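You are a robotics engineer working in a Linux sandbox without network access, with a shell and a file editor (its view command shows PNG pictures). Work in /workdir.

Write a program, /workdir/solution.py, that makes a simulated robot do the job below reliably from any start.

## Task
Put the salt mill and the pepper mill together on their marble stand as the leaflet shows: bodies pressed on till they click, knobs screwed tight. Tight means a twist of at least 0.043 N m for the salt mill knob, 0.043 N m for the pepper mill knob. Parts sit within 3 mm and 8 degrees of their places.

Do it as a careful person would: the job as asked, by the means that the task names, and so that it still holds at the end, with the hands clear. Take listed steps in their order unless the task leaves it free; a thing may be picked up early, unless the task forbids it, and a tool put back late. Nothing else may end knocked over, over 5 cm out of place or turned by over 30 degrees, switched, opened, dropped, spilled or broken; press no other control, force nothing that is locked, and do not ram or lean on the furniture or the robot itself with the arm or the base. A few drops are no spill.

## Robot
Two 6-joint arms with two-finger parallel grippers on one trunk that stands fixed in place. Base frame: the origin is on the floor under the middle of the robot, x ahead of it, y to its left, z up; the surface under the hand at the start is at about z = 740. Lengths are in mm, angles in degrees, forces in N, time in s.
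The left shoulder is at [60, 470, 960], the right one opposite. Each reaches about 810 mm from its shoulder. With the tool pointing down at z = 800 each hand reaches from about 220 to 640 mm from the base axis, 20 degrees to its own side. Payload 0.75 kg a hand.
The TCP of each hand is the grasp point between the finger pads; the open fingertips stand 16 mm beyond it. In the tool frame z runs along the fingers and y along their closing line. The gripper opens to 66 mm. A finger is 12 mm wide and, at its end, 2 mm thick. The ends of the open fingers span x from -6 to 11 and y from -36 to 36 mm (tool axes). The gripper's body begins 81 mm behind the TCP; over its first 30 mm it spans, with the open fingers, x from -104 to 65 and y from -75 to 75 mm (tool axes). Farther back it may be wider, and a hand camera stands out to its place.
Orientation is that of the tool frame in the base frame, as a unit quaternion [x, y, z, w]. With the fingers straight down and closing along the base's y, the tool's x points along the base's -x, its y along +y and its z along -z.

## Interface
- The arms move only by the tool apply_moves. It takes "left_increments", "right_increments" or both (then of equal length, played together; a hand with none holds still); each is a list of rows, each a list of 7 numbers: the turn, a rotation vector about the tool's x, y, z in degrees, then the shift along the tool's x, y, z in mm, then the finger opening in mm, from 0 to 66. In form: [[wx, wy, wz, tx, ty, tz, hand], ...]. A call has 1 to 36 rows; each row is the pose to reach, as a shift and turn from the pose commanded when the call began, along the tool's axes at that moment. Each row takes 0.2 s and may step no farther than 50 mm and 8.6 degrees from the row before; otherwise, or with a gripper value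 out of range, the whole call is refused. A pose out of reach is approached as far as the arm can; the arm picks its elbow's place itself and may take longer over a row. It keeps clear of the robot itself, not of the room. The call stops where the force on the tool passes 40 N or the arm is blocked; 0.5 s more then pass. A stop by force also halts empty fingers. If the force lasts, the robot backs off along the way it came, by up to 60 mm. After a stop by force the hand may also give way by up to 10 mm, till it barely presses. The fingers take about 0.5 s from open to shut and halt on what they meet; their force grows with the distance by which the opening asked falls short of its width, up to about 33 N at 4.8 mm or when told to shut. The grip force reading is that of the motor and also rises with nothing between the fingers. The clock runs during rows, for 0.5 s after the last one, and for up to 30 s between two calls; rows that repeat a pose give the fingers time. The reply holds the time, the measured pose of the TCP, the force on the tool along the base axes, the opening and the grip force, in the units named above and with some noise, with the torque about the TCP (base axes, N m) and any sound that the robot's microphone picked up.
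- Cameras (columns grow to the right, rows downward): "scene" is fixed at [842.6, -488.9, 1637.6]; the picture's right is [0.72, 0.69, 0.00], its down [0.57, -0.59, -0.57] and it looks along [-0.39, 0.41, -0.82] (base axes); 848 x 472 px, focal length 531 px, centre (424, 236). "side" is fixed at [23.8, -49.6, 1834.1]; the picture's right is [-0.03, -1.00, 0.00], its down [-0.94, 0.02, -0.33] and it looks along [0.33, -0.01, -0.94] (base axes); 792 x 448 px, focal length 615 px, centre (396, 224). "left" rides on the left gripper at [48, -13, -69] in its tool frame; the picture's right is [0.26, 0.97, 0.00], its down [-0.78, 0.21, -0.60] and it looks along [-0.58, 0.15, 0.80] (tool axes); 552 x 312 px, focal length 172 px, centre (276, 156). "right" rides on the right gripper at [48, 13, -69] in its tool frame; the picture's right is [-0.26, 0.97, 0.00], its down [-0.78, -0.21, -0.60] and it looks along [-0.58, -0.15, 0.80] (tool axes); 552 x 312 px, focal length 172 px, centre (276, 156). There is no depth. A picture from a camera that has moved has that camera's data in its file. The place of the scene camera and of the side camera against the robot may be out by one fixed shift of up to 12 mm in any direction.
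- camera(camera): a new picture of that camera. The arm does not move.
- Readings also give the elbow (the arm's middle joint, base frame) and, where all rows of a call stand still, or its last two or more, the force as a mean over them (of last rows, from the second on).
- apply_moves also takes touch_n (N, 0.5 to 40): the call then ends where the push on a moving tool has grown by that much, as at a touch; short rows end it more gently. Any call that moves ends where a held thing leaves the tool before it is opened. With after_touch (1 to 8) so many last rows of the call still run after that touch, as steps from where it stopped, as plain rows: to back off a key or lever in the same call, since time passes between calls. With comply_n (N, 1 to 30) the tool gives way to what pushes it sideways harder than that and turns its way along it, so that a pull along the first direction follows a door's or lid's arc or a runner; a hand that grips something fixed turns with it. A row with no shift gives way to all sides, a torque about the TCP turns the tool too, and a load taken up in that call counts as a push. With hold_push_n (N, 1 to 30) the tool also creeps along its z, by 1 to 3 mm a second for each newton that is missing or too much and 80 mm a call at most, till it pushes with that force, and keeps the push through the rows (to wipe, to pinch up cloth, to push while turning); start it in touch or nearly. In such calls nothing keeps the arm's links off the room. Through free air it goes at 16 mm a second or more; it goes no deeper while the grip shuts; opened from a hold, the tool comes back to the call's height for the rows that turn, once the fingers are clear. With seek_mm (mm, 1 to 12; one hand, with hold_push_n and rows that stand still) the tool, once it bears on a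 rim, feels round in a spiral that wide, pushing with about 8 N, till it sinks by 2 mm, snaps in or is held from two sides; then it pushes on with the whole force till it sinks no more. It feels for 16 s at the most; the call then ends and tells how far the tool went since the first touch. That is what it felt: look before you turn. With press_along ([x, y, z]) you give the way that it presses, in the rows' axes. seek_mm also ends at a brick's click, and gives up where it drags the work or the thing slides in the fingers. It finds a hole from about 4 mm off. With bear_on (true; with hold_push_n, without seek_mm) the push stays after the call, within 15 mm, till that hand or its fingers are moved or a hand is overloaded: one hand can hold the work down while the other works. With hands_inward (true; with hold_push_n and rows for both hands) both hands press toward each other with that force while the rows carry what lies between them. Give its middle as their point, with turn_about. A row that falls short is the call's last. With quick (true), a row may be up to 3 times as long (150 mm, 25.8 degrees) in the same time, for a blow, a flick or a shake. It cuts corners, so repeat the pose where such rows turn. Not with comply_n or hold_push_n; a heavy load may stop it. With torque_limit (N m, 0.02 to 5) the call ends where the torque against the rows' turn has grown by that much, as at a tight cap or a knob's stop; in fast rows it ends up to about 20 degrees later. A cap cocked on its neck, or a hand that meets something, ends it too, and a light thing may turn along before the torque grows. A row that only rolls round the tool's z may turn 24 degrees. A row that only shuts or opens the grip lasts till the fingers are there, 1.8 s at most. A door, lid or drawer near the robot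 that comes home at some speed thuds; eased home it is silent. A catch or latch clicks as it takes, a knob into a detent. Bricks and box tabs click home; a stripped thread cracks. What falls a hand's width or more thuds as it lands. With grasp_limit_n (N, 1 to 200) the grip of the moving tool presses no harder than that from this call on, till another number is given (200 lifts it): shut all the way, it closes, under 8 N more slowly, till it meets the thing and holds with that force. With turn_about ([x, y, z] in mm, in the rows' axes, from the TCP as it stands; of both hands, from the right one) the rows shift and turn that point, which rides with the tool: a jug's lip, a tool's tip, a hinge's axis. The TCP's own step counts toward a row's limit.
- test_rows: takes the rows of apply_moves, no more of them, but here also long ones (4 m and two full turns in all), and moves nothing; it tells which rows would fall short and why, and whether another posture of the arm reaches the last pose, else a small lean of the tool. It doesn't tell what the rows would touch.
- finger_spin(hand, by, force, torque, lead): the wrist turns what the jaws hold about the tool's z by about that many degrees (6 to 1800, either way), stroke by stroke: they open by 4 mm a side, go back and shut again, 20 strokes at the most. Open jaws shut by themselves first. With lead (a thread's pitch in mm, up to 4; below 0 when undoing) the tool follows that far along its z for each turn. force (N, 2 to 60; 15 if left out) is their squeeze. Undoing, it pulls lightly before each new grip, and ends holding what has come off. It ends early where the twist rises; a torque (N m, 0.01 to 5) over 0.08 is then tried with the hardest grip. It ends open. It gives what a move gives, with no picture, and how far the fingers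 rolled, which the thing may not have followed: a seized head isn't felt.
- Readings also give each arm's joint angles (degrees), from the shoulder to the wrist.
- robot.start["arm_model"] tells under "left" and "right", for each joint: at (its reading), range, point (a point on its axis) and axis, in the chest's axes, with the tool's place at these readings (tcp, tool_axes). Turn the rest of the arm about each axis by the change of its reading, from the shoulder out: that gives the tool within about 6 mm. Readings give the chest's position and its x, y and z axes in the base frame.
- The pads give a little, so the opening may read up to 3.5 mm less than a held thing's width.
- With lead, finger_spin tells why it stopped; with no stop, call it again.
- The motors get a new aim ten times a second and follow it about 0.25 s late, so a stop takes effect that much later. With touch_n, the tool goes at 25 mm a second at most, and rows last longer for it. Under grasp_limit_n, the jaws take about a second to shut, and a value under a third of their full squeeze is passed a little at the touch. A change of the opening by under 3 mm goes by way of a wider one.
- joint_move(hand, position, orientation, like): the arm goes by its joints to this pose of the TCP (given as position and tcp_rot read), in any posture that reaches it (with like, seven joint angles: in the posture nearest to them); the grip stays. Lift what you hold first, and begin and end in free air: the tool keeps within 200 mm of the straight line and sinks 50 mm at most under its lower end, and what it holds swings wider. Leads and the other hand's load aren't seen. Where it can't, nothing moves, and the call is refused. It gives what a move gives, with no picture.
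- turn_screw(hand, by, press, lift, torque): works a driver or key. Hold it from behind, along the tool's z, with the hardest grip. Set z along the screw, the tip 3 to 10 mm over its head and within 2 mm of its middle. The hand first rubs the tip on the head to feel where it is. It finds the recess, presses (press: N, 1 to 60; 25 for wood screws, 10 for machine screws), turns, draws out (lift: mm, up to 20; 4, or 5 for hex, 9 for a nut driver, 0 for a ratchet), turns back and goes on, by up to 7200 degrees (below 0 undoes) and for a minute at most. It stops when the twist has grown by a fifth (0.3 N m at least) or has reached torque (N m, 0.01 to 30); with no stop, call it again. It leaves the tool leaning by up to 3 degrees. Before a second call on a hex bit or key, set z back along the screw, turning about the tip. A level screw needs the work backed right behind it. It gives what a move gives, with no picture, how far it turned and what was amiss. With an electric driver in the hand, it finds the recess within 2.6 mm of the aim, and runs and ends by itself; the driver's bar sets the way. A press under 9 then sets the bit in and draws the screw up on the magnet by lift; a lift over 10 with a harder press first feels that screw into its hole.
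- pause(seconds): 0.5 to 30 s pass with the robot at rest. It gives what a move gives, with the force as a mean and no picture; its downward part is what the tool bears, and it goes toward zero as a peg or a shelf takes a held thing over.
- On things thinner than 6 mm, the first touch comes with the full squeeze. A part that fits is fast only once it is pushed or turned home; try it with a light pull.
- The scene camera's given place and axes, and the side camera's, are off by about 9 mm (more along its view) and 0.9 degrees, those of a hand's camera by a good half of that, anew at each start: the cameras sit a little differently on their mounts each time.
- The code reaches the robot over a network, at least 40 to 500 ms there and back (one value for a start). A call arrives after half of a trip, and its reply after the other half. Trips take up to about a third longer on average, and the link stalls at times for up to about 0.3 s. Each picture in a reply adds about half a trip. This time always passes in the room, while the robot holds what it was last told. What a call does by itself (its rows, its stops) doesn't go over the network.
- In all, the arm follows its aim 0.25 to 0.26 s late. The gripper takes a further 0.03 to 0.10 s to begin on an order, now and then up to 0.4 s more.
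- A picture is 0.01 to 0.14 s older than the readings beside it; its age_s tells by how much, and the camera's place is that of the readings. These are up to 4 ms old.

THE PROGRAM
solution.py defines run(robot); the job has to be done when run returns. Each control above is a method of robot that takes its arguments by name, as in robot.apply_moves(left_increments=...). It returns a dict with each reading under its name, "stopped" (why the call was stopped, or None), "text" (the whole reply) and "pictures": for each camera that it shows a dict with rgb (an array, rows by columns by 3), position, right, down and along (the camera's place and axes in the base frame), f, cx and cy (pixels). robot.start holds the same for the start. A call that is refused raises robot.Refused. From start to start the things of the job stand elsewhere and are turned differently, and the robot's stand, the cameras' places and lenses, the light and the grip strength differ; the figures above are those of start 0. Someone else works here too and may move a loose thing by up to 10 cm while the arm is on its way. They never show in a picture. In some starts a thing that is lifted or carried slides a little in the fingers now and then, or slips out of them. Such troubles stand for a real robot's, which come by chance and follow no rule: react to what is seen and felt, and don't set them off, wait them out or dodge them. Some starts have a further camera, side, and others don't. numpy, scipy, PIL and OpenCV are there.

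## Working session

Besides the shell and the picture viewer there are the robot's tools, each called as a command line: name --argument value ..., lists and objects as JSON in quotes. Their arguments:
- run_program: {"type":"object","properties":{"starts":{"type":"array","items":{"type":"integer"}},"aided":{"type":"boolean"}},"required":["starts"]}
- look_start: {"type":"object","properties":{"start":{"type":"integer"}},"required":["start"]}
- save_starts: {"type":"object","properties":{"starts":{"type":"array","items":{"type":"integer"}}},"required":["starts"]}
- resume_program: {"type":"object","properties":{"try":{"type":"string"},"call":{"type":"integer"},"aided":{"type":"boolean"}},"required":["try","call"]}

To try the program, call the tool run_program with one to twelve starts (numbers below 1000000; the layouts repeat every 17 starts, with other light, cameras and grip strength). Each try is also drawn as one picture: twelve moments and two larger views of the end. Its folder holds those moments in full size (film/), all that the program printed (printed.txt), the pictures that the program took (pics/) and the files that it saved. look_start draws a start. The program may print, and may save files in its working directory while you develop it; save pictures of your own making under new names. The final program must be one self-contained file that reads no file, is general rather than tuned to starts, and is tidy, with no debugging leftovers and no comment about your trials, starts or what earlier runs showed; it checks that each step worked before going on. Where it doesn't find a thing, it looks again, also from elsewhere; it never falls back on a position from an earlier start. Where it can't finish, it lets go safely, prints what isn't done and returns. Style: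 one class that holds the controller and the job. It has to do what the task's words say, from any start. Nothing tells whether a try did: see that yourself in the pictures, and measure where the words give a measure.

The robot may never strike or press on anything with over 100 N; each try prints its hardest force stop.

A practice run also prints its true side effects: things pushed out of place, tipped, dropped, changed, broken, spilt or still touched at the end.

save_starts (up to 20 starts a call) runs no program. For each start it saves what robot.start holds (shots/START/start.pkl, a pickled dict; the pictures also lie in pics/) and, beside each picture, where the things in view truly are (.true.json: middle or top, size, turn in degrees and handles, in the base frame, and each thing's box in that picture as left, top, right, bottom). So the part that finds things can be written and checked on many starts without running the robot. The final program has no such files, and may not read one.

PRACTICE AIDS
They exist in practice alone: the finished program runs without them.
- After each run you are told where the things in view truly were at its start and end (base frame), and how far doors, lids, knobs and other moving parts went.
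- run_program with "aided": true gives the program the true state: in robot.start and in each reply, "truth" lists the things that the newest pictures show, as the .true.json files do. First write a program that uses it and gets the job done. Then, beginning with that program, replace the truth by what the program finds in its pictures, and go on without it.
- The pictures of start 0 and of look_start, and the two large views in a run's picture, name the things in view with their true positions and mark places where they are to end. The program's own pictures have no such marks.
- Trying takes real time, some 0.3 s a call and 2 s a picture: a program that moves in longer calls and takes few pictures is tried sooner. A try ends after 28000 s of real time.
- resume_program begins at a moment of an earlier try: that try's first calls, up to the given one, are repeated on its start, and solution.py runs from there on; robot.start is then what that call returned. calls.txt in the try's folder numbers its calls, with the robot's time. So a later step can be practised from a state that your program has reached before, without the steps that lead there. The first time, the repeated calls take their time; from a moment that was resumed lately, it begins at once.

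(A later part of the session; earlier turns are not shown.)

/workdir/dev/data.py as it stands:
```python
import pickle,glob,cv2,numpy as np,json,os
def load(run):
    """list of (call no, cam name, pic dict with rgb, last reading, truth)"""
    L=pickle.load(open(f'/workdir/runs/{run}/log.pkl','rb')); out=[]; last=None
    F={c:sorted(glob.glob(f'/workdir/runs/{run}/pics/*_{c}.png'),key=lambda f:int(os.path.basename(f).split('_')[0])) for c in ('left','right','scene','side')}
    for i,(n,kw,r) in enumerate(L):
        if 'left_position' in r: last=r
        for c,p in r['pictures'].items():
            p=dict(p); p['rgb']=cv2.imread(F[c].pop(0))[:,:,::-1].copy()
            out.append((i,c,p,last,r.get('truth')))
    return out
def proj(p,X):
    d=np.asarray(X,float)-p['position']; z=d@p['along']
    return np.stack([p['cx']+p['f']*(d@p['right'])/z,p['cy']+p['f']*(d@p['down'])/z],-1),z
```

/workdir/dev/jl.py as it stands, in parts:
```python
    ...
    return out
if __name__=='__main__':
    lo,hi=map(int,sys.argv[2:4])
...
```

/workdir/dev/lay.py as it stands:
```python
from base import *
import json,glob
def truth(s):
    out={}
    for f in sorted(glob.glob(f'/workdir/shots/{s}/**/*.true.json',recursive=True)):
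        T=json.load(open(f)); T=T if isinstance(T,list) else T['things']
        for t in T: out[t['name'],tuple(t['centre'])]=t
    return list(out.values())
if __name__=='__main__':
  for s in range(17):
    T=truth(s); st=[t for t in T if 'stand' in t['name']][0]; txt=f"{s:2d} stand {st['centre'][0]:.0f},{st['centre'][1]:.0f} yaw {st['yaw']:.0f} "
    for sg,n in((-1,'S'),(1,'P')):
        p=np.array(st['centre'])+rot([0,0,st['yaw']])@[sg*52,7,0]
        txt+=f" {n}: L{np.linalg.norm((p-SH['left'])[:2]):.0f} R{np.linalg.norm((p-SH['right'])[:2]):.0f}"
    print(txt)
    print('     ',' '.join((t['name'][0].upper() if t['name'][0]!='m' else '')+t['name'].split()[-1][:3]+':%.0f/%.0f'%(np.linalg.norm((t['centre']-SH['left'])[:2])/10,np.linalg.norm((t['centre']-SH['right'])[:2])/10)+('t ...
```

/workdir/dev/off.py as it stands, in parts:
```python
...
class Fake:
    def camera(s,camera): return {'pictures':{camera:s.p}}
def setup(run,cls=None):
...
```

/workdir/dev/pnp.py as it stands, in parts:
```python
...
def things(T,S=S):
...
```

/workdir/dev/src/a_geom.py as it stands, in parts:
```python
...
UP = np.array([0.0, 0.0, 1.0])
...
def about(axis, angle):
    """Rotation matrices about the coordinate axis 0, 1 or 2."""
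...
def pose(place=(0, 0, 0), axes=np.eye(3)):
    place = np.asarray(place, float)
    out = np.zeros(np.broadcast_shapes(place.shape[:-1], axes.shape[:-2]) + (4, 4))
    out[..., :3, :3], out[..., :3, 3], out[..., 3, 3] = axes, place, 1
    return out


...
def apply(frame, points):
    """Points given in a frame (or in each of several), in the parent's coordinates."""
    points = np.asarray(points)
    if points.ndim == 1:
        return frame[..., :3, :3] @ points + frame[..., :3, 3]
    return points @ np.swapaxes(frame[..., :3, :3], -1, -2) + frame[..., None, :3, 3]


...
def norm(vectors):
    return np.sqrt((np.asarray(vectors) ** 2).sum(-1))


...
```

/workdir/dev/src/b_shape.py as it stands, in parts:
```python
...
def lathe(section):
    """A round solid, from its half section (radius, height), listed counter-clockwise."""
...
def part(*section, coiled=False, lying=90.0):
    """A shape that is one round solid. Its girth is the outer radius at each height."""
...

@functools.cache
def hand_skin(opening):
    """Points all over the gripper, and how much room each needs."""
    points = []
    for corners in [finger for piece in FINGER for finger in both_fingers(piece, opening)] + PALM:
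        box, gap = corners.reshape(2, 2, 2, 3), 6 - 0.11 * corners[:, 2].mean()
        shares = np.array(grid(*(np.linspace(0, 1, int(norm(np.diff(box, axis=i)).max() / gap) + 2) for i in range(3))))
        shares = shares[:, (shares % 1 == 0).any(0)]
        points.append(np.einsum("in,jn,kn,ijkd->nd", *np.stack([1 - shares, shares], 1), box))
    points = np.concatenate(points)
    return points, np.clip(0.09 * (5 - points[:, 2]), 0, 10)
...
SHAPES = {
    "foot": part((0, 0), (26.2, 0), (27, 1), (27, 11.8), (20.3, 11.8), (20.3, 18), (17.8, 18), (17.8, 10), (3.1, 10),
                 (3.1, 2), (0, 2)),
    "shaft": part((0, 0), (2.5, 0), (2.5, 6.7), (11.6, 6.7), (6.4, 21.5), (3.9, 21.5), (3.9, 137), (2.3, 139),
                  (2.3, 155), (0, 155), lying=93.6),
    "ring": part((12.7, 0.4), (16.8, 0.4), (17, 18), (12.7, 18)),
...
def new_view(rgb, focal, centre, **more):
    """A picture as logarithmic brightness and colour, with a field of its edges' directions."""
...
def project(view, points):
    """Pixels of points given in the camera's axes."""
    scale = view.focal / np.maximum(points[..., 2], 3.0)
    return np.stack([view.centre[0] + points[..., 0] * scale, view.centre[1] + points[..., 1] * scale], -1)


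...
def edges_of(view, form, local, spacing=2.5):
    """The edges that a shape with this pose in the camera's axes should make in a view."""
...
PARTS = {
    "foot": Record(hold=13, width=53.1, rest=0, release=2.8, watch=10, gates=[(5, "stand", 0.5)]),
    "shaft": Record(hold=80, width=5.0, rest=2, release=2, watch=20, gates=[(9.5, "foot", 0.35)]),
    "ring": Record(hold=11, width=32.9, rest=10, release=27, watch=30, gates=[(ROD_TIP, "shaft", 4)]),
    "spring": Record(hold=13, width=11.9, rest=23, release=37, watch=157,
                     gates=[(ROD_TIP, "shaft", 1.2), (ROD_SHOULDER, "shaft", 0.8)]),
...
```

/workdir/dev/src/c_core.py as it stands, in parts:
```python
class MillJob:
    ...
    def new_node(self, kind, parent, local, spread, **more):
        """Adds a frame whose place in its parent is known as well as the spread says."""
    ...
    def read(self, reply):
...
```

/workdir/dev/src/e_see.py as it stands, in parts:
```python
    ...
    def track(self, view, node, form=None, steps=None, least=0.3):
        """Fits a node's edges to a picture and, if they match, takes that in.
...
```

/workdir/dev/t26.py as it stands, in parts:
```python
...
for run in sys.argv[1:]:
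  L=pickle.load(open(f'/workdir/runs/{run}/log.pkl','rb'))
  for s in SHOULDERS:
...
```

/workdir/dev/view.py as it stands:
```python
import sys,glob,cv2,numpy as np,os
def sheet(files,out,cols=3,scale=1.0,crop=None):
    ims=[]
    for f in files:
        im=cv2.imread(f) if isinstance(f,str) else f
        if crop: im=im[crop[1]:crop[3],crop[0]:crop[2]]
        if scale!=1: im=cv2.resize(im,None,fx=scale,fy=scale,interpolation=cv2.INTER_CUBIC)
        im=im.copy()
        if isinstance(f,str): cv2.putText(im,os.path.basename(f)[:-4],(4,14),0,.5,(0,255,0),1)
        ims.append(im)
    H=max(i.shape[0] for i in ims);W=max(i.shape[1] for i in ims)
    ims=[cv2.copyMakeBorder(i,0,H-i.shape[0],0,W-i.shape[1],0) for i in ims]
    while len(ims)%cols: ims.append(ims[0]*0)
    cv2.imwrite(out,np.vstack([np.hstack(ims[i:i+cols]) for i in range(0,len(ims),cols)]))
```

```bash
cd /workdir/dev; cat > crop.py <<'E'
"""python crop.py RUN KIND out n1 n2 ... : zoomed crops, plain and with model overlay"""
from off import *
import os
def picture_of(run,n,side):
    for k in (n,n+1,n-1):
        f=f'/workdir/runs/{run}/pics/{k:03d}_{side}.png'
        if os.path.exists(f): return cv2.imread(f)[:,:,::-1].copy()
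def tracks(run):
    L=pickle.load(open(f'/workdir/runs/{run}/log.pkl','rb')); P=L[0][2]['pictures']
    return pickle.load(open(f'/workdir/runs/{run}/tracks.pkl','rb')),P
def view_of(run,n,side,P):
    p=P[side]; return new_view(picture_of(run,n,side),float(p['f']),np.float32([p['cx'],p['cy']])-.5)
def crop(v,items,size=330,pad=10,over=True,gamma=.7):
    px=np.concatenate([edges_of(v,SHAPES[k],loc).pixels for k,loc in items[:1]]); px=np.clip(px,0,[551,311]); c=(px.min(0)+px.max(0))/2; h=np.ptp(px,axis=0).max()/2+pad; s=size/(2*h)
    M=np.array([[s,0,size/2-s*c[0]],[0,s,size/2-s*c[1]]]); im=cv2.warpAffine((255*(v.rgb[:,:,::-1]/255.)**gamma).astype(np.uint8),M,(size,size),flags=cv2.INTER_CUBIC)
    if over:
        for (k,loc),col in zip(items,[(0,255,0)]+[(255,200,0)]*20):
            for u in edges_of(v,SHAPES[k],loc).pixels: cv2.circle(im,tuple(np.round((M[:,:2]@u+M[:,2])*8).astype(int)),7,col,-1,cv2.LINE_AA,3)
    return im
if __name__=='__main__':
    run,kind,out=sys.argv[1:4]; T,P=tracks(run); A=[];B=[]
    for n in map(int,sys.argv[4:]):
        t=[t for t in T if t[0]==n and t[2]==kind]
        if not t: print('none',n); continue
        t=min(t,key=lambda t:norm(t[3][:3,3])); v=view_of(run,n,t[1],P)
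        items=[(kind,t[3])]+[(u[2],u[3]) for u in T if u[0]==n and u is not t and u[2] in PARTS]
        A.append(crop(v,items,over=False)); B.append(crop(v,items)); cv2.putText(B[-1],'%d %.2f'%(n,t[4] or 0),(4,14),0,.5,(0,0,255),1)
    k=min(len(A),4); sheet(sum([A[i:i+k]+[A[0]*0]*(k-len(A[i:i+k]))+B[i:i+k]+[A[0]*0]*(k-len(A[i:i+k])) for i in range(0,len(A),k)],[]),out,k)
E
python - <<'E'
import pickle
T=pickle.load(open('/workdir/runs/030_start0/tracks.pkl','rb'))
print([(t[0],t[1][0],round(float(t[4] or 0),2)) for t in T if t[2]=='shaft' and 225<t[0]<375])
E
python crop.py 030_start0 shaft /tmp/a.png 232 236 248 249 338 339 362 363
```

```text
[(232, 'l', 0.33), (234, 'l', 0.38), (236, 'l', 0.37), (244, 'l', 0.17), (248, 'l', 0.17), (249, 'r', 0.14), (251, 'l', 0.25), (252, 'r', 0.23), (255, 'l', 0.23), (256, 'r', 0.3), (258, 'l', 0.24), (259, 'r', 0.28), (261, 'l', 0.18), (262, 'r', 0.27), (264, 'l', 0.22), (265, 'r', 0.23), (267, 'l', 0.21), (268, 'r', 0.27), (270, 'l', 0.2), (271, 'r', 0.31), (273, 'l', 0.18), (274, 'r', 0.29), (277, 'l', 0.24), (278, 'r', 0.23), (281, 'l', 0.19), (282, 'r', 0.29), (284, 'l', 0.14), (285, 'r', 0.26), (287, 'l', 0.13), (288, 'r', 0.23), (290, 'l', 0.22), (291, 'r', 0.24), (293, 'l', 0.14), (294, 'r', 0.25), (296, 'l', 0.15), (297, 'r', 0.3), (299, 'l', 0.13), (300, 'r', 0.23), (304, 'l', 0.13), (305, 'r', 0.23), (308, 'l', 0.18), (309, 'r', 0.25), (311, 'l', 0.2), (312, 'r', 0.26), (314, 'l', 0.13), (315, 'r', 0.23), (317, 'l', 0.27), (318, 'r', 0.2), (320, 'l', 0.25), (321, 'r', 0.27), (323, 'l', 0.17), (324, 'r', 0.24), (326, 'l', 0.15), (327, 'r', 0.25), (331, 'l', 0.18), (332, 'r', 0.26), (336, 'l', 0.23), (337, 'r', 0.31), (338, 'l', 0.31), (339, 'r', 0.34), (345, 'r', 0.28), (347, 'r', 0.2), (349, 'r', 0.15), (357, 'r', 0.35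), (362, 'r', 0.3), (363, 'l', 0.33), (365, 'r', 0.24), (366, 'l', 0.34), (369, 'r', 0.28), (370, 'l', 0.4), (372, 'r', 0.14), (373, 'l', 0.4)]Traceback (most recent call last):
  File "/workdir/dev/crop.py", line 25, in <module>
    t=min(t,key=lambda t:norm(t[3][:3,3])); v=view_of(run,n,t[1],P)
                                              ~~~~~~~^^^^^^^^^^^^^^
  File "/workdir/dev/crop.py", line 12, in view_of
    p=P[side]; return new_view(picture_of(run,n,side),float(p['f']),np.float32([p['cx'],p['cy']])-.5)
                      ~~~~~~~~^^^^^^^^^^^^^^^^^^^^^^^^^^^^^^^^^^^^^^^^^^^^^^^^^^^^^^^^^^^^^^^^^^^^^^^
  File "mill", line 413, in new_view
AttributeError: 'NoneType' object has no attribute 'astype'
```

View /tmp/a.png

```text
The path /tmp/a.png does not exist. Please provide a valid path.
```

```bash
cd /workdir/runs/030_start0; ls pics/*.png | sed -n '1,8p;60,75p' | xargs -n1 basename | tr '\n' ' '; sed -n '1,8p;228,238p' calls.txt | cut -c1-100; python - <<'E'
import pickle
L=pickle.load(open('log.pkl','rb')); print([(n,l[1]['camera'][0]) for n,l in enumerate(L) if l[0]=='camera'][:70])
E
```

```text
000_left.png 000_right.png 000_scene.png 000_side.png 006_left.png 009_left.png 012_left.png 016_left.png 174_right.png 176_left.png 177_right.png 181_left.png 182_right.png 186_left.png 187_right.png 188_left.png 189_right.png 194_right.png 196_right.png 199_right.png 207_right.png 214_right.png 215_left.png 217_right.png 1 2.2 s joint_move
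2 3.6 s joint_move
3 4.4 s apply_moves
4 5.6 s joint_move
5 5.7 s camera
6 6.7 s joint_move
7 7.7 s joint_move
8 7.8 s camera
228 251.9 s joint_move
229 254.6 s joint_move
230 257.8 s apply_moves
231 259.9 s joint_move
232 260.0 s camera
233 262.1 s apply_moves
234 262.2 s camera
235 263.5 s apply_moves
236 263.6 s camera
237 264.5 s apply_moves
238 265.3 s apply_moves
[(5, 'l'), (8, 'l'), (11, 'l'), (14, 'l'), (17, 'l'), (20, 'l'), (23, 'l'), (26, 'l'), (29, 'l'), (32, 'l'), (35, 'l'), (39, 'r'), (42, 'r'), (45, 'r'), (48, 'r'), (51, 'r'), (54, 'r'), (57, 'r'), (60, 'r'), (63, 'r'), (66, 'r'), (69, 'r'), (72, 'l'), (74, 'l'), (77, 'r'), (79, 'r'), (82, 'l'), (84, 'l'), (87, 'r'), (89, 'r'), (92, 'l'), (94, 'l'), (97, 'r'), (101, 'r'), (105, 'r'), (108, 'r'), (111, 'l'), (113, 'l'), (115, 'l'), (123, 'l'), (128, 'l'), (129, 'r'), (131, 'l'), (132, 'r'), (135, 'l'), (136, 'r'), (138, 'l'), (139, 'r'), (141, 'l'), (142, 'r'), (144, 'l'), (145, 'r'), (147, 'l'), (148, 'r'), (150, 'l'), (151, 'r'), (153, 'l'), (154, 'r'), (158, 'l'), (159, 'r'), (163, 'l'), (164, 'r'), (165, 'l'), (166, 'r'), (170, 'r'), (172, 'r'), (174, 'r'), (182, 'r'), (188, 'r'), (189, 'l')]
```

```bash
cd /workdir/dev; python - <<'E'
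s=open('crop.py').read()
a=s.index('def picture_of'); b=s.index('def tracks')
s=s[:a]+'''@functools.cache
def files_of(run):
    L=pickle.load(open(f'/workdir/runs/{run}/log.pkl','rb')); ns=[n for n,l in enumerate(L) if l[0]=='camera']
    fs=sorted(glob.glob(f'/workdir/runs/{run}/pics/*.png'),key=lambda f:int(os.path.basename(f).split('_')[0]))
    fs=[f for f in fs if not os.path.basename(f).startswith('000_')]
    if len(fs)!=len(ns): print('pics',len(fs),'calls',len(ns))
    return dict(zip(ns[::-1],fs[::-1]))
def picture_of(run,n,side):
    f=files_of(run)[n]; assert side in f; return cv2.imread(f)[:,:,::-1].copy()
'''+s[b:]
open('crop.py','w').write(s)
E
python crop.py 030_start0 shaft /tmp/a.png 232 236 248 249 338 339 362 363
```

```text
(no output)
```

View /tmp/a.png

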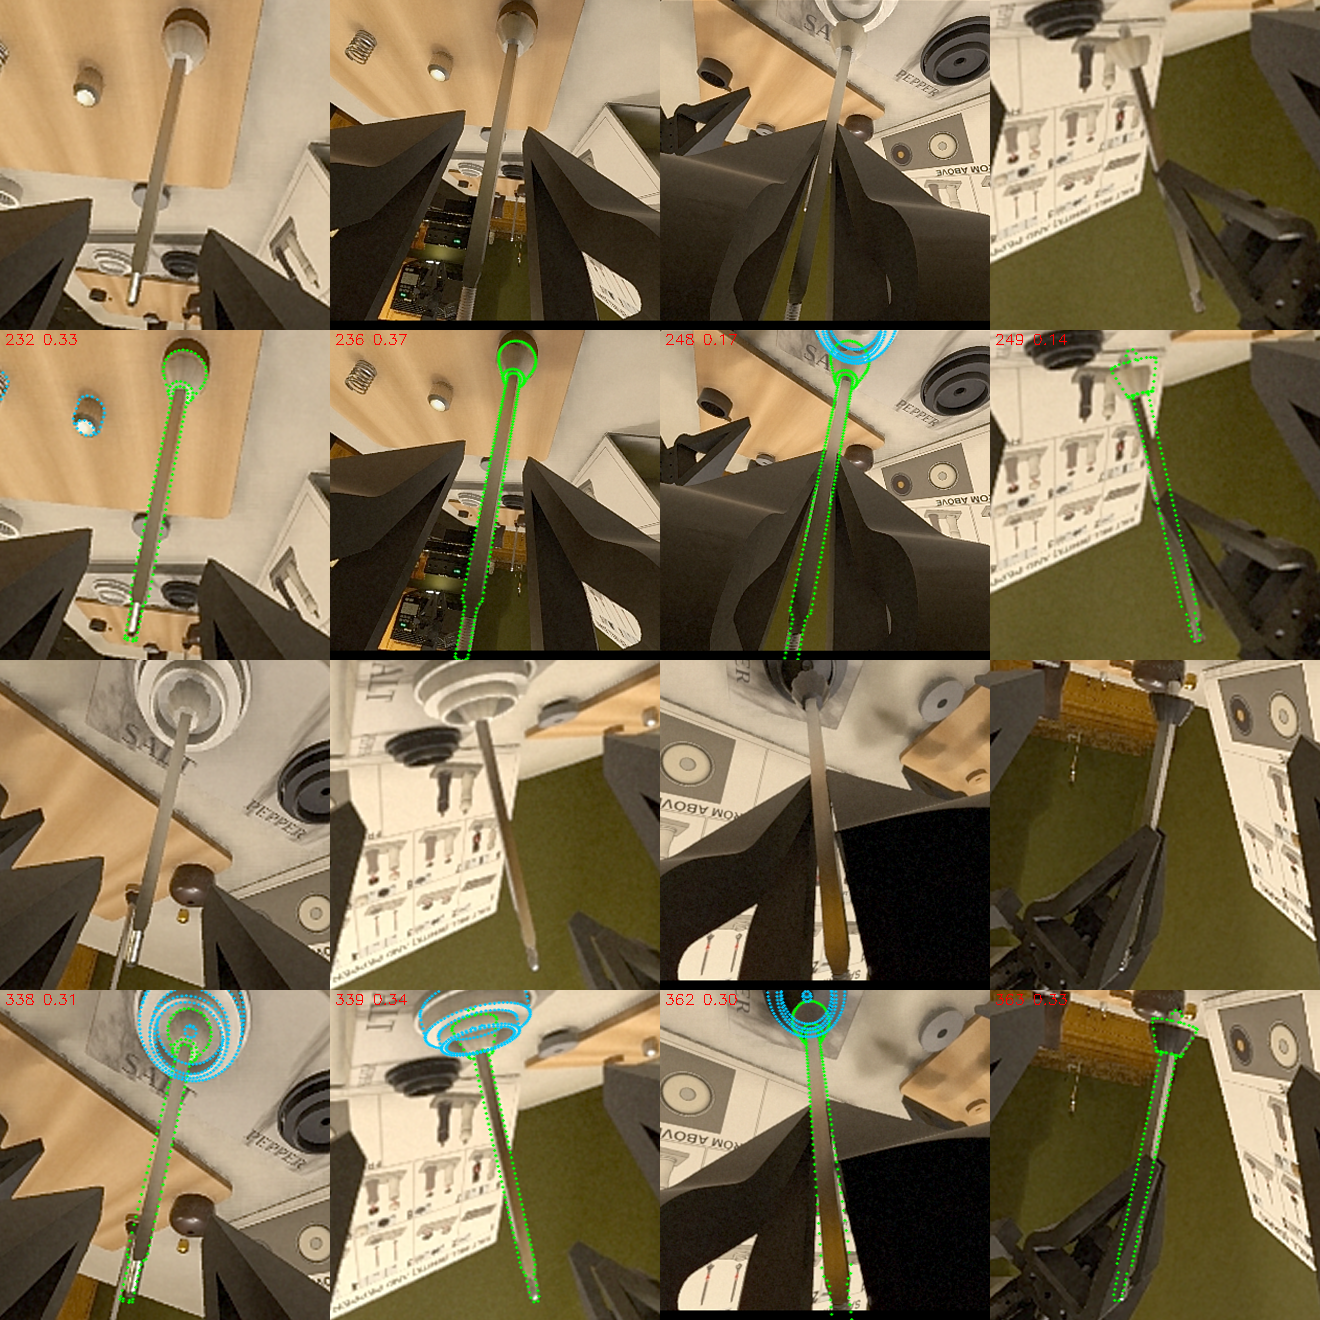

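```bash
cd /workdir/dev; sed -n 106,128p src/b_shape.py; python - <<'E'
from crop import *
run='030_start0'; T,P=tracks(run); A=[]
for n in (249,252,256,285,327,363,366,373,403,404,232,345):
    t=[t for t in T if t[0]==n and t[2]=='shaft']
    if not t: continue
    t=t[0]; v=view_of(run,n,t[1],P); c=project(v,apply(t[3],UP*12.)); h=22; s=330/(2*h)
    M=np.array([[s,0,165-s*c[0]],[0,s,165-s*c[1]]]); im=cv2.warpAffine((255*(v.rgb[:,:,::-1]/255.)**.6).astype(np.uint8),M,(330,330),flags=cv2.INTER_CUBIC)
    for u in edges_of(v,SHAPES['shaft'],t[3]).pixels: cv2.circle(im,tuple(np.round((M[:,:2]@u+M[:,2])*8).astype(int)),8,(0,255,0),-1,cv2.LINE_AA,3)
    cv2.putText(im,'%d d%.0f'%(n,norm(apply(t[3],UP*12.))),(4,14),0,.5,(0,0,255),1); A.append(im)
sheet(A,'/tmp/a.png',4)
E
```

```text
        along = np.cross(UP, out) * (half - corner)
        ends = np.array([out * half - along, out * half + along])
        lines += [[*ends, out + UP, UP], [*(ends - UP * depth), out - UP, out - 0.3 * UP]]
    return shape(solids, lines, np.array([-half - UP * depth, half]))


def outline(form, eye, gap):
    """Points on the edges that an eye sees of a shape, their tangents and their normals."""
    pieces = []
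    if len(form.lines):
        start, end, outward, facing = np.moveaxis(form.lines, 1, 0)
        seen, way = ((eye - start) * facing).sum(1) >= 0, end - start
        line, share = spread_out(seen * np.minimum(norm(way) / gap, 30).astype(int))
        pieces.append(np.stack([start[line] + share[:, None] * way[line], unit(way)[line], outward[line]]))
    for place, solid in form.solids:
        pieces.append(lathe_outline(solid, eye - place, gap))
        pieces[-1][0] += place
    return np.concatenate(pieces, 1)


def blocks(solid, eye, points):
    """Which points a round solid hides from an eye, all in the solid's axes."""
    rays, far = unit(eye - points), norm(eye - points)
```

View /tmp/a.png

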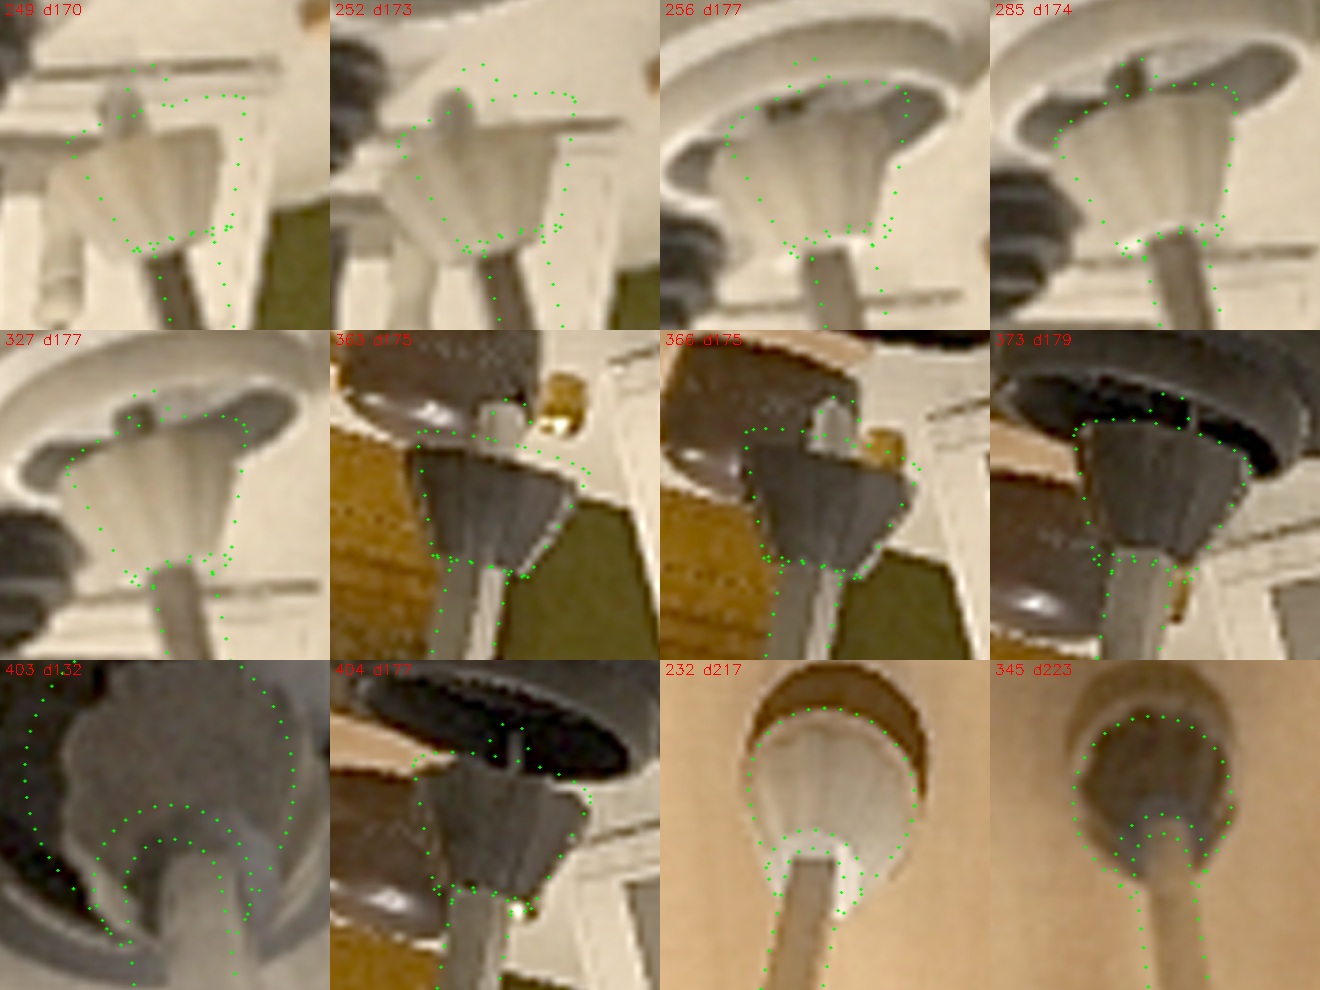

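```bash
cd /workdir/dev; cat > shfit.py <<'E'
from crop import *
def square(p,yaw=0):
    r0,z0,r1,z1,w,z2,rt,H,rp=p
    f=Record(**vars(SHAPES['shaft']))
    f.solids=[(np.zeros(3),lathe([(0,0),(rp*.6,.4),(rp,1.8),(rp,z0),(r0,z0),(r1,z1),(0,z1)])),(UP*z2,lathe([(0,0),(rt,0),(rt,H-z2-1),(rt-1,H-z2),(0,H-z2)]))]
    L=[]
    for out in about(2,np.arange(4)*90+yaw)[:,:,0]:
        for s in (1,-1):
            side=s*np.cross(UP,out); c=w*(out+side)
            L+=[[c+UP*a,c+UP*b,side,out] for a,b in zip(np.linspace(z1,z2,4),np.linspace(z1,z2,4)[1:])]
    f.lines=np.array(L); return f
class J(MillJob):
    def __init__(s): s.nodes=[];s.things=[];s.cov=np.zeros((0,0));s.random=np.random.default_rng(0)
def fit(v,form,loc,others,spread=[1.5,1.5,1.5,1.5,1.5,5],n=1):
    j=J(); cam=j.new_node('cam',None,np.eye(4),np.zeros(6)); v.arm=Record(camera=cam)
    for k,l in others: j.things.append(j.new_node(k,None,l,np.zeros(6),form=SHAPES[k]))
    t=j.new_node('x',None,loc,spread,form=form)
    for _ in range(n): m=j.track(v,t,least=0)
    return m or 0,t.local
if __name__=='__main__':
    run='030_start0'; T,P=tracks(run); p=np.array([11,8,6.3,22,2.5,138,2.2,155,2.4]); D=[]
    for n in (232,234,249,252,256,285,327,338,339,345,347,363,366,373,404,362,357):
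        t=[t for t in T if t[0]==n and t[2]=='shaft'][0]; v=view_of(run,n,t[1],P); oth=[(u[2],u[3]) for u in T if u[0]==n and u[2]=='foot']
        best=max((fit(v,square(p),t[3]@pose(axes=about(2,y)),oth,[2.5,2.5,2.5,2,2,5]) for y in range(0,90,10)),key=lambda x:x[0])
        D.append([v,best[1],oth]); print(n,round(t[4],2),'%.2f'%best[0],end='; ')
    def score(p,keep=False):
        f=square(p); R=[fit(v,f,l,o,[.5,.5,.7,.4,.4,3]) for v,l,o in D]
        if keep:
            for d,r in zip(D,R): d[1]=r[1]
        return np.mean([r[0] for r in R])
    for it in range(3):
        b=score(p,True)
        for k in range(len(p)):
            for d in (.4,-.4) if k!=4 else (.15,-.15):
                q=p.copy(); q[k]+=d*(2 if k in(1,3,5,7) else 1)/(1+it/2); s=score(q)
                if s>b+.001: b,p=s,q; break
        print('\n',p,b)
    SHAPES['sq']=square(p); sheet([crop(v,[('sq',l)]) for v,l,o in D[:16]],'/tmp/a.png',4)
E
time python shfit.py
```

```text
232 0.33 0.53; 234 0.38 0.45; 249 0.14 0.45; 252 0.23 0.47; 256 0.3 0.46; 285 0.26 0.45; 327 0.25 0.44; 338 0.31 0.39; 339 0.34 0.56; 345 0.28 0.53; 347 0.2 0.44; 363 0.33 0.50; 366 0.34 0.34; 373 0.4 0.28; 404 0.4 0.34; 362 0.3 0.34; 357 0.35 0.35; 
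 [ 11.     8.     6.3   22.     2.65 138.8    2.2  155.     2.4 ] 0.4143227613474177

 [ 11.     8.     6.3   22.     2.65 138.8    2.2  155.     2.4 ] 0.4143227613474177

 [ 11.     8.     6.3   22.     2.73 139.2    2.2  155.4    2.4 ] 0.4163773607710228
real	0m9.412s
user	0m18.075s
sys	0m0.140s
```

View /tmp/a.png

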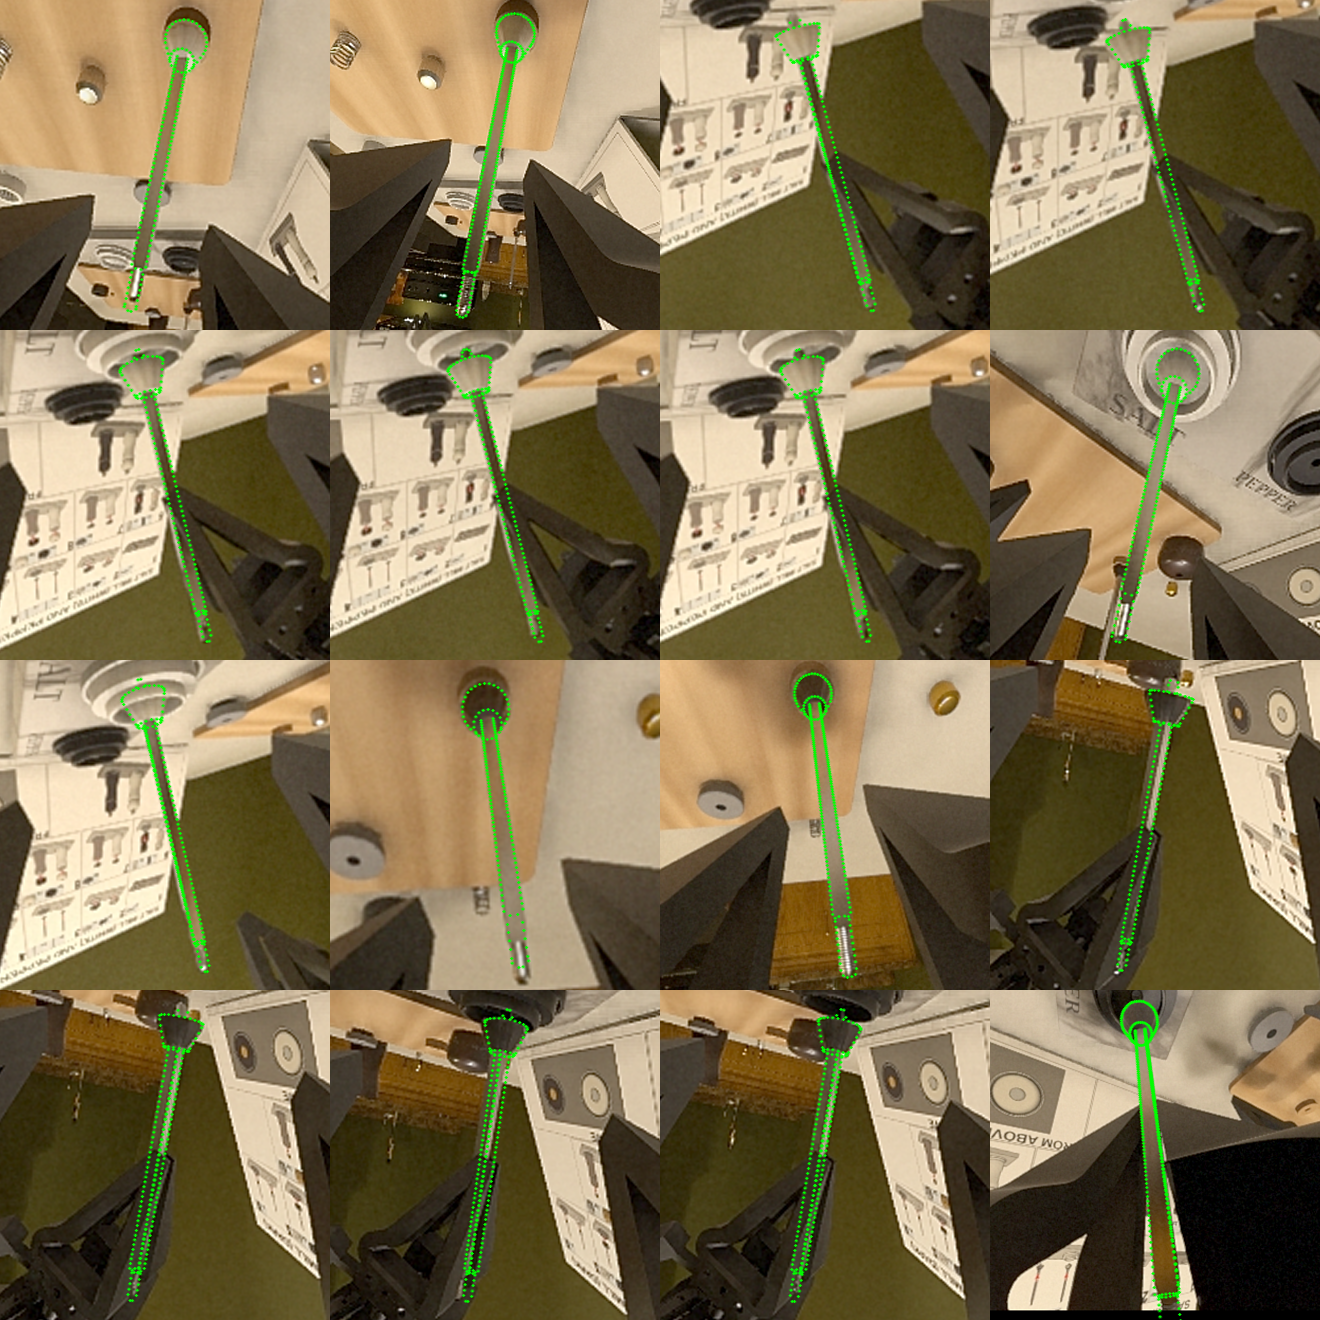

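```bash
cd /workdir/dev; cat > t30.py <<'E'
from shfit import *
def rnd(r,z2=137,z3=139,rt=2.2,H=155): return part((0,0),(1.5,.4),(2.4,1.8),(2.4,8),(11,8),(6.3,22),(r,22),(r,z2),(rt,z3),(rt,H-1),(rt-1,H),(0,H))
run='030_start0'; T,P=tracks(run); F={r:rnd(r) for r in np.arange(2.2,4.5,.2)}
for n in (232,234,236,244,248,251,249,252,256,285,327,336,338,339,345,347,349,357,362,365,363,366,373,404):
    t=[t for t in T if t[0]==n and t[2]=='shaft'][0]; v=view_of(run,n,t[1],P); oth=[(u[2],u[3]) for u in T if u[0]==n and u[2]=='foot']
    print(n,t[1][0],' '.join('%2.0f'%(100*fit(v,f,t[3],oth,[2,2,2,1.5,1.5,0],2)[0]) for f in F.values()))
print('     ',' '.join('%2.0f'%(10*r) for r in F))
E
python t30.py
```

```text
232 l 29 22 26 34 49 58 54 43 36 32 28 26
234 l 27 29 23 33 51 55 50 48 43 37 32 28
236 l 17 27 27 30 55 50 48 49 34 38 21 29
244 l 23 22 17 29 45 48 28 24 20 22 18 19
248 l 12 16 13 27 43 43 27 20 24 26 25 26
251 l 19 20 10 20 40 43 31 19 20 19 29 25
249 r 34 33 36 35 36 33 28 22 19 23 24 22
252 r 29 35 40 38 35 31 29 24 25 26 25 23
256 r 24 30 40 40 34 28 23 22 25 26 27 22
285 r 26 35 40 34 31 29 31 33 33 31 28 26
327 r 27 36 41 39 35 31 26 21 23 24 25 27
336 l 24 27 36 48 55 50 39 35 32 32 32 30
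338 l 36 35 34 48 56 50 39 39 38 36 34 31
339 r 28 39 50 55 46 37 36 34 37 36 32 28
345 r 30 30 34 38 51 63 62 50 38 32 29 28
347 r 24 24 27 36 47 49 40 32 26 24 26 20
349 r 19 19 22 36 48 46 34 21 27 19 22 23
357 r 21 29 33 37 39 33 37 45 33 35 29 31
362 r 19 23 24 26 29 29 34 38 32 29 26 24
365 r 14 20 19 27 30 32 36 38 35 26 26 22
363 l 28 27 26 26 21 21 23 28 32 41 48 45
366 l 27 24 21 23 27 26 21 21 29 38 45 42
373 l 25 23 27 30 27 29 30 32 36 43 47 45
404 l 25 24 21 23 25 33 31 32 31 40 44 39
      22 24 26 28 30 32 34 36 38 40 42 44
```

```bash
cd /workdir/dev; cat > t31.py <<'E'
from shfit import *
def rnd(r,p):
    z2,z3,rt,H,r0,z0,r1,z1=p; return part((0,0),(1.5,.4),(2.4,1.8),(2.4,z0),(r0,z0),(r1,z1),(r,z1),(r,z2),(rt,z3),(rt,H-1),(rt-1,H),(0,H))
run='030_start0'; T,P=tracks(run); p=np.array([134,138,2.3,155,11,8,6.3,22]); D=[]
for n,r in ((232,3.2),(234,3.2),(236,3.1),(244,3.1),(252,2.7),(285,2.7),(327,2.7),(336,3),(338,3),(339,2.8),(345,3.3),(347,3.1),(349,3.1),(357,3.6),(363,4.2),(366,4.2),(373,4.2)):
    t=[t for t in T if t[0]==n and t[2]=='shaft'][0]; v=view_of(run,n,t[1],P); oth=[(u[2],u[3]) for u in T if u[0]==n and u[2]=='foot']
    D.append([v,fit(v,rnd(r,p),t[3],oth,[2,2,2,1.5,1.5,0],2)[1],oth,r])
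def score(p,keep=False):
    F={r:rnd(r,p) for r in {d[3] for d in D}}; R=[fit(v,F[r],l,o,[.5,.5,.7,.4,.4,0]) for v,l,o,r in D]
    if keep:
        for d,r in zip(D,R): d[1]=r[1]
    return np.mean([r[0] for r in R])
for it in range(4):
    b=score(p,True)
    for k,st in enumerate([3,1.5,.3,1,.4,.7,.4,.7]):
        for d in (1,-1):
            q=p.copy(); q[k]+=d*st/(1+it/2); s=score(q)
            if s>b+.0005: b,p=s,q; break
    print(p,b)
A=[]
for v,l,o,r in D:
    c=project(v,apply(l,UP*143.)); h=22*170/norm(apply(l,UP*143.)); s=220/(2*h)
    if not(0<c[0]<552 and 0<c[1]<312): continue
    M=np.array([[s,0,110-s*c[0]],[0,s,110-s*c[1]]]); im=cv2.warpAffine((255*(v.rgb[:,:,::-1]/255.)**.6).astype(np.uint8),M,(220,220),flags=cv2.INTER_CUBIC)
    for u in edges_of(v,rnd(r,p),l).pixels: cv2.circle(im,tuple(np.round((M[:,:2]@u+M[:,2])*8).astype(int)),8,(0,255,0),-1,cv2.LINE_AA,3)
    A.append(im)
sheet(A[:12],'/tmp/a.png',6)
E
python t31.py
```

```text
[134.  139.5   2.3 154.   11.    8.    6.3  21.3] 0.5049871898248112
[136.   139.5    2.3  154.67  11.     8.     6.3   21.3 ] 0.5114838882845099
[136.   140.25   2.3  154.67  11.2    8.     6.3   21.3 ] 0.5155931472196098
[136.   140.25   2.3  154.67  11.2    8.     6.3   21.3 ] 0.5155931472196098
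```

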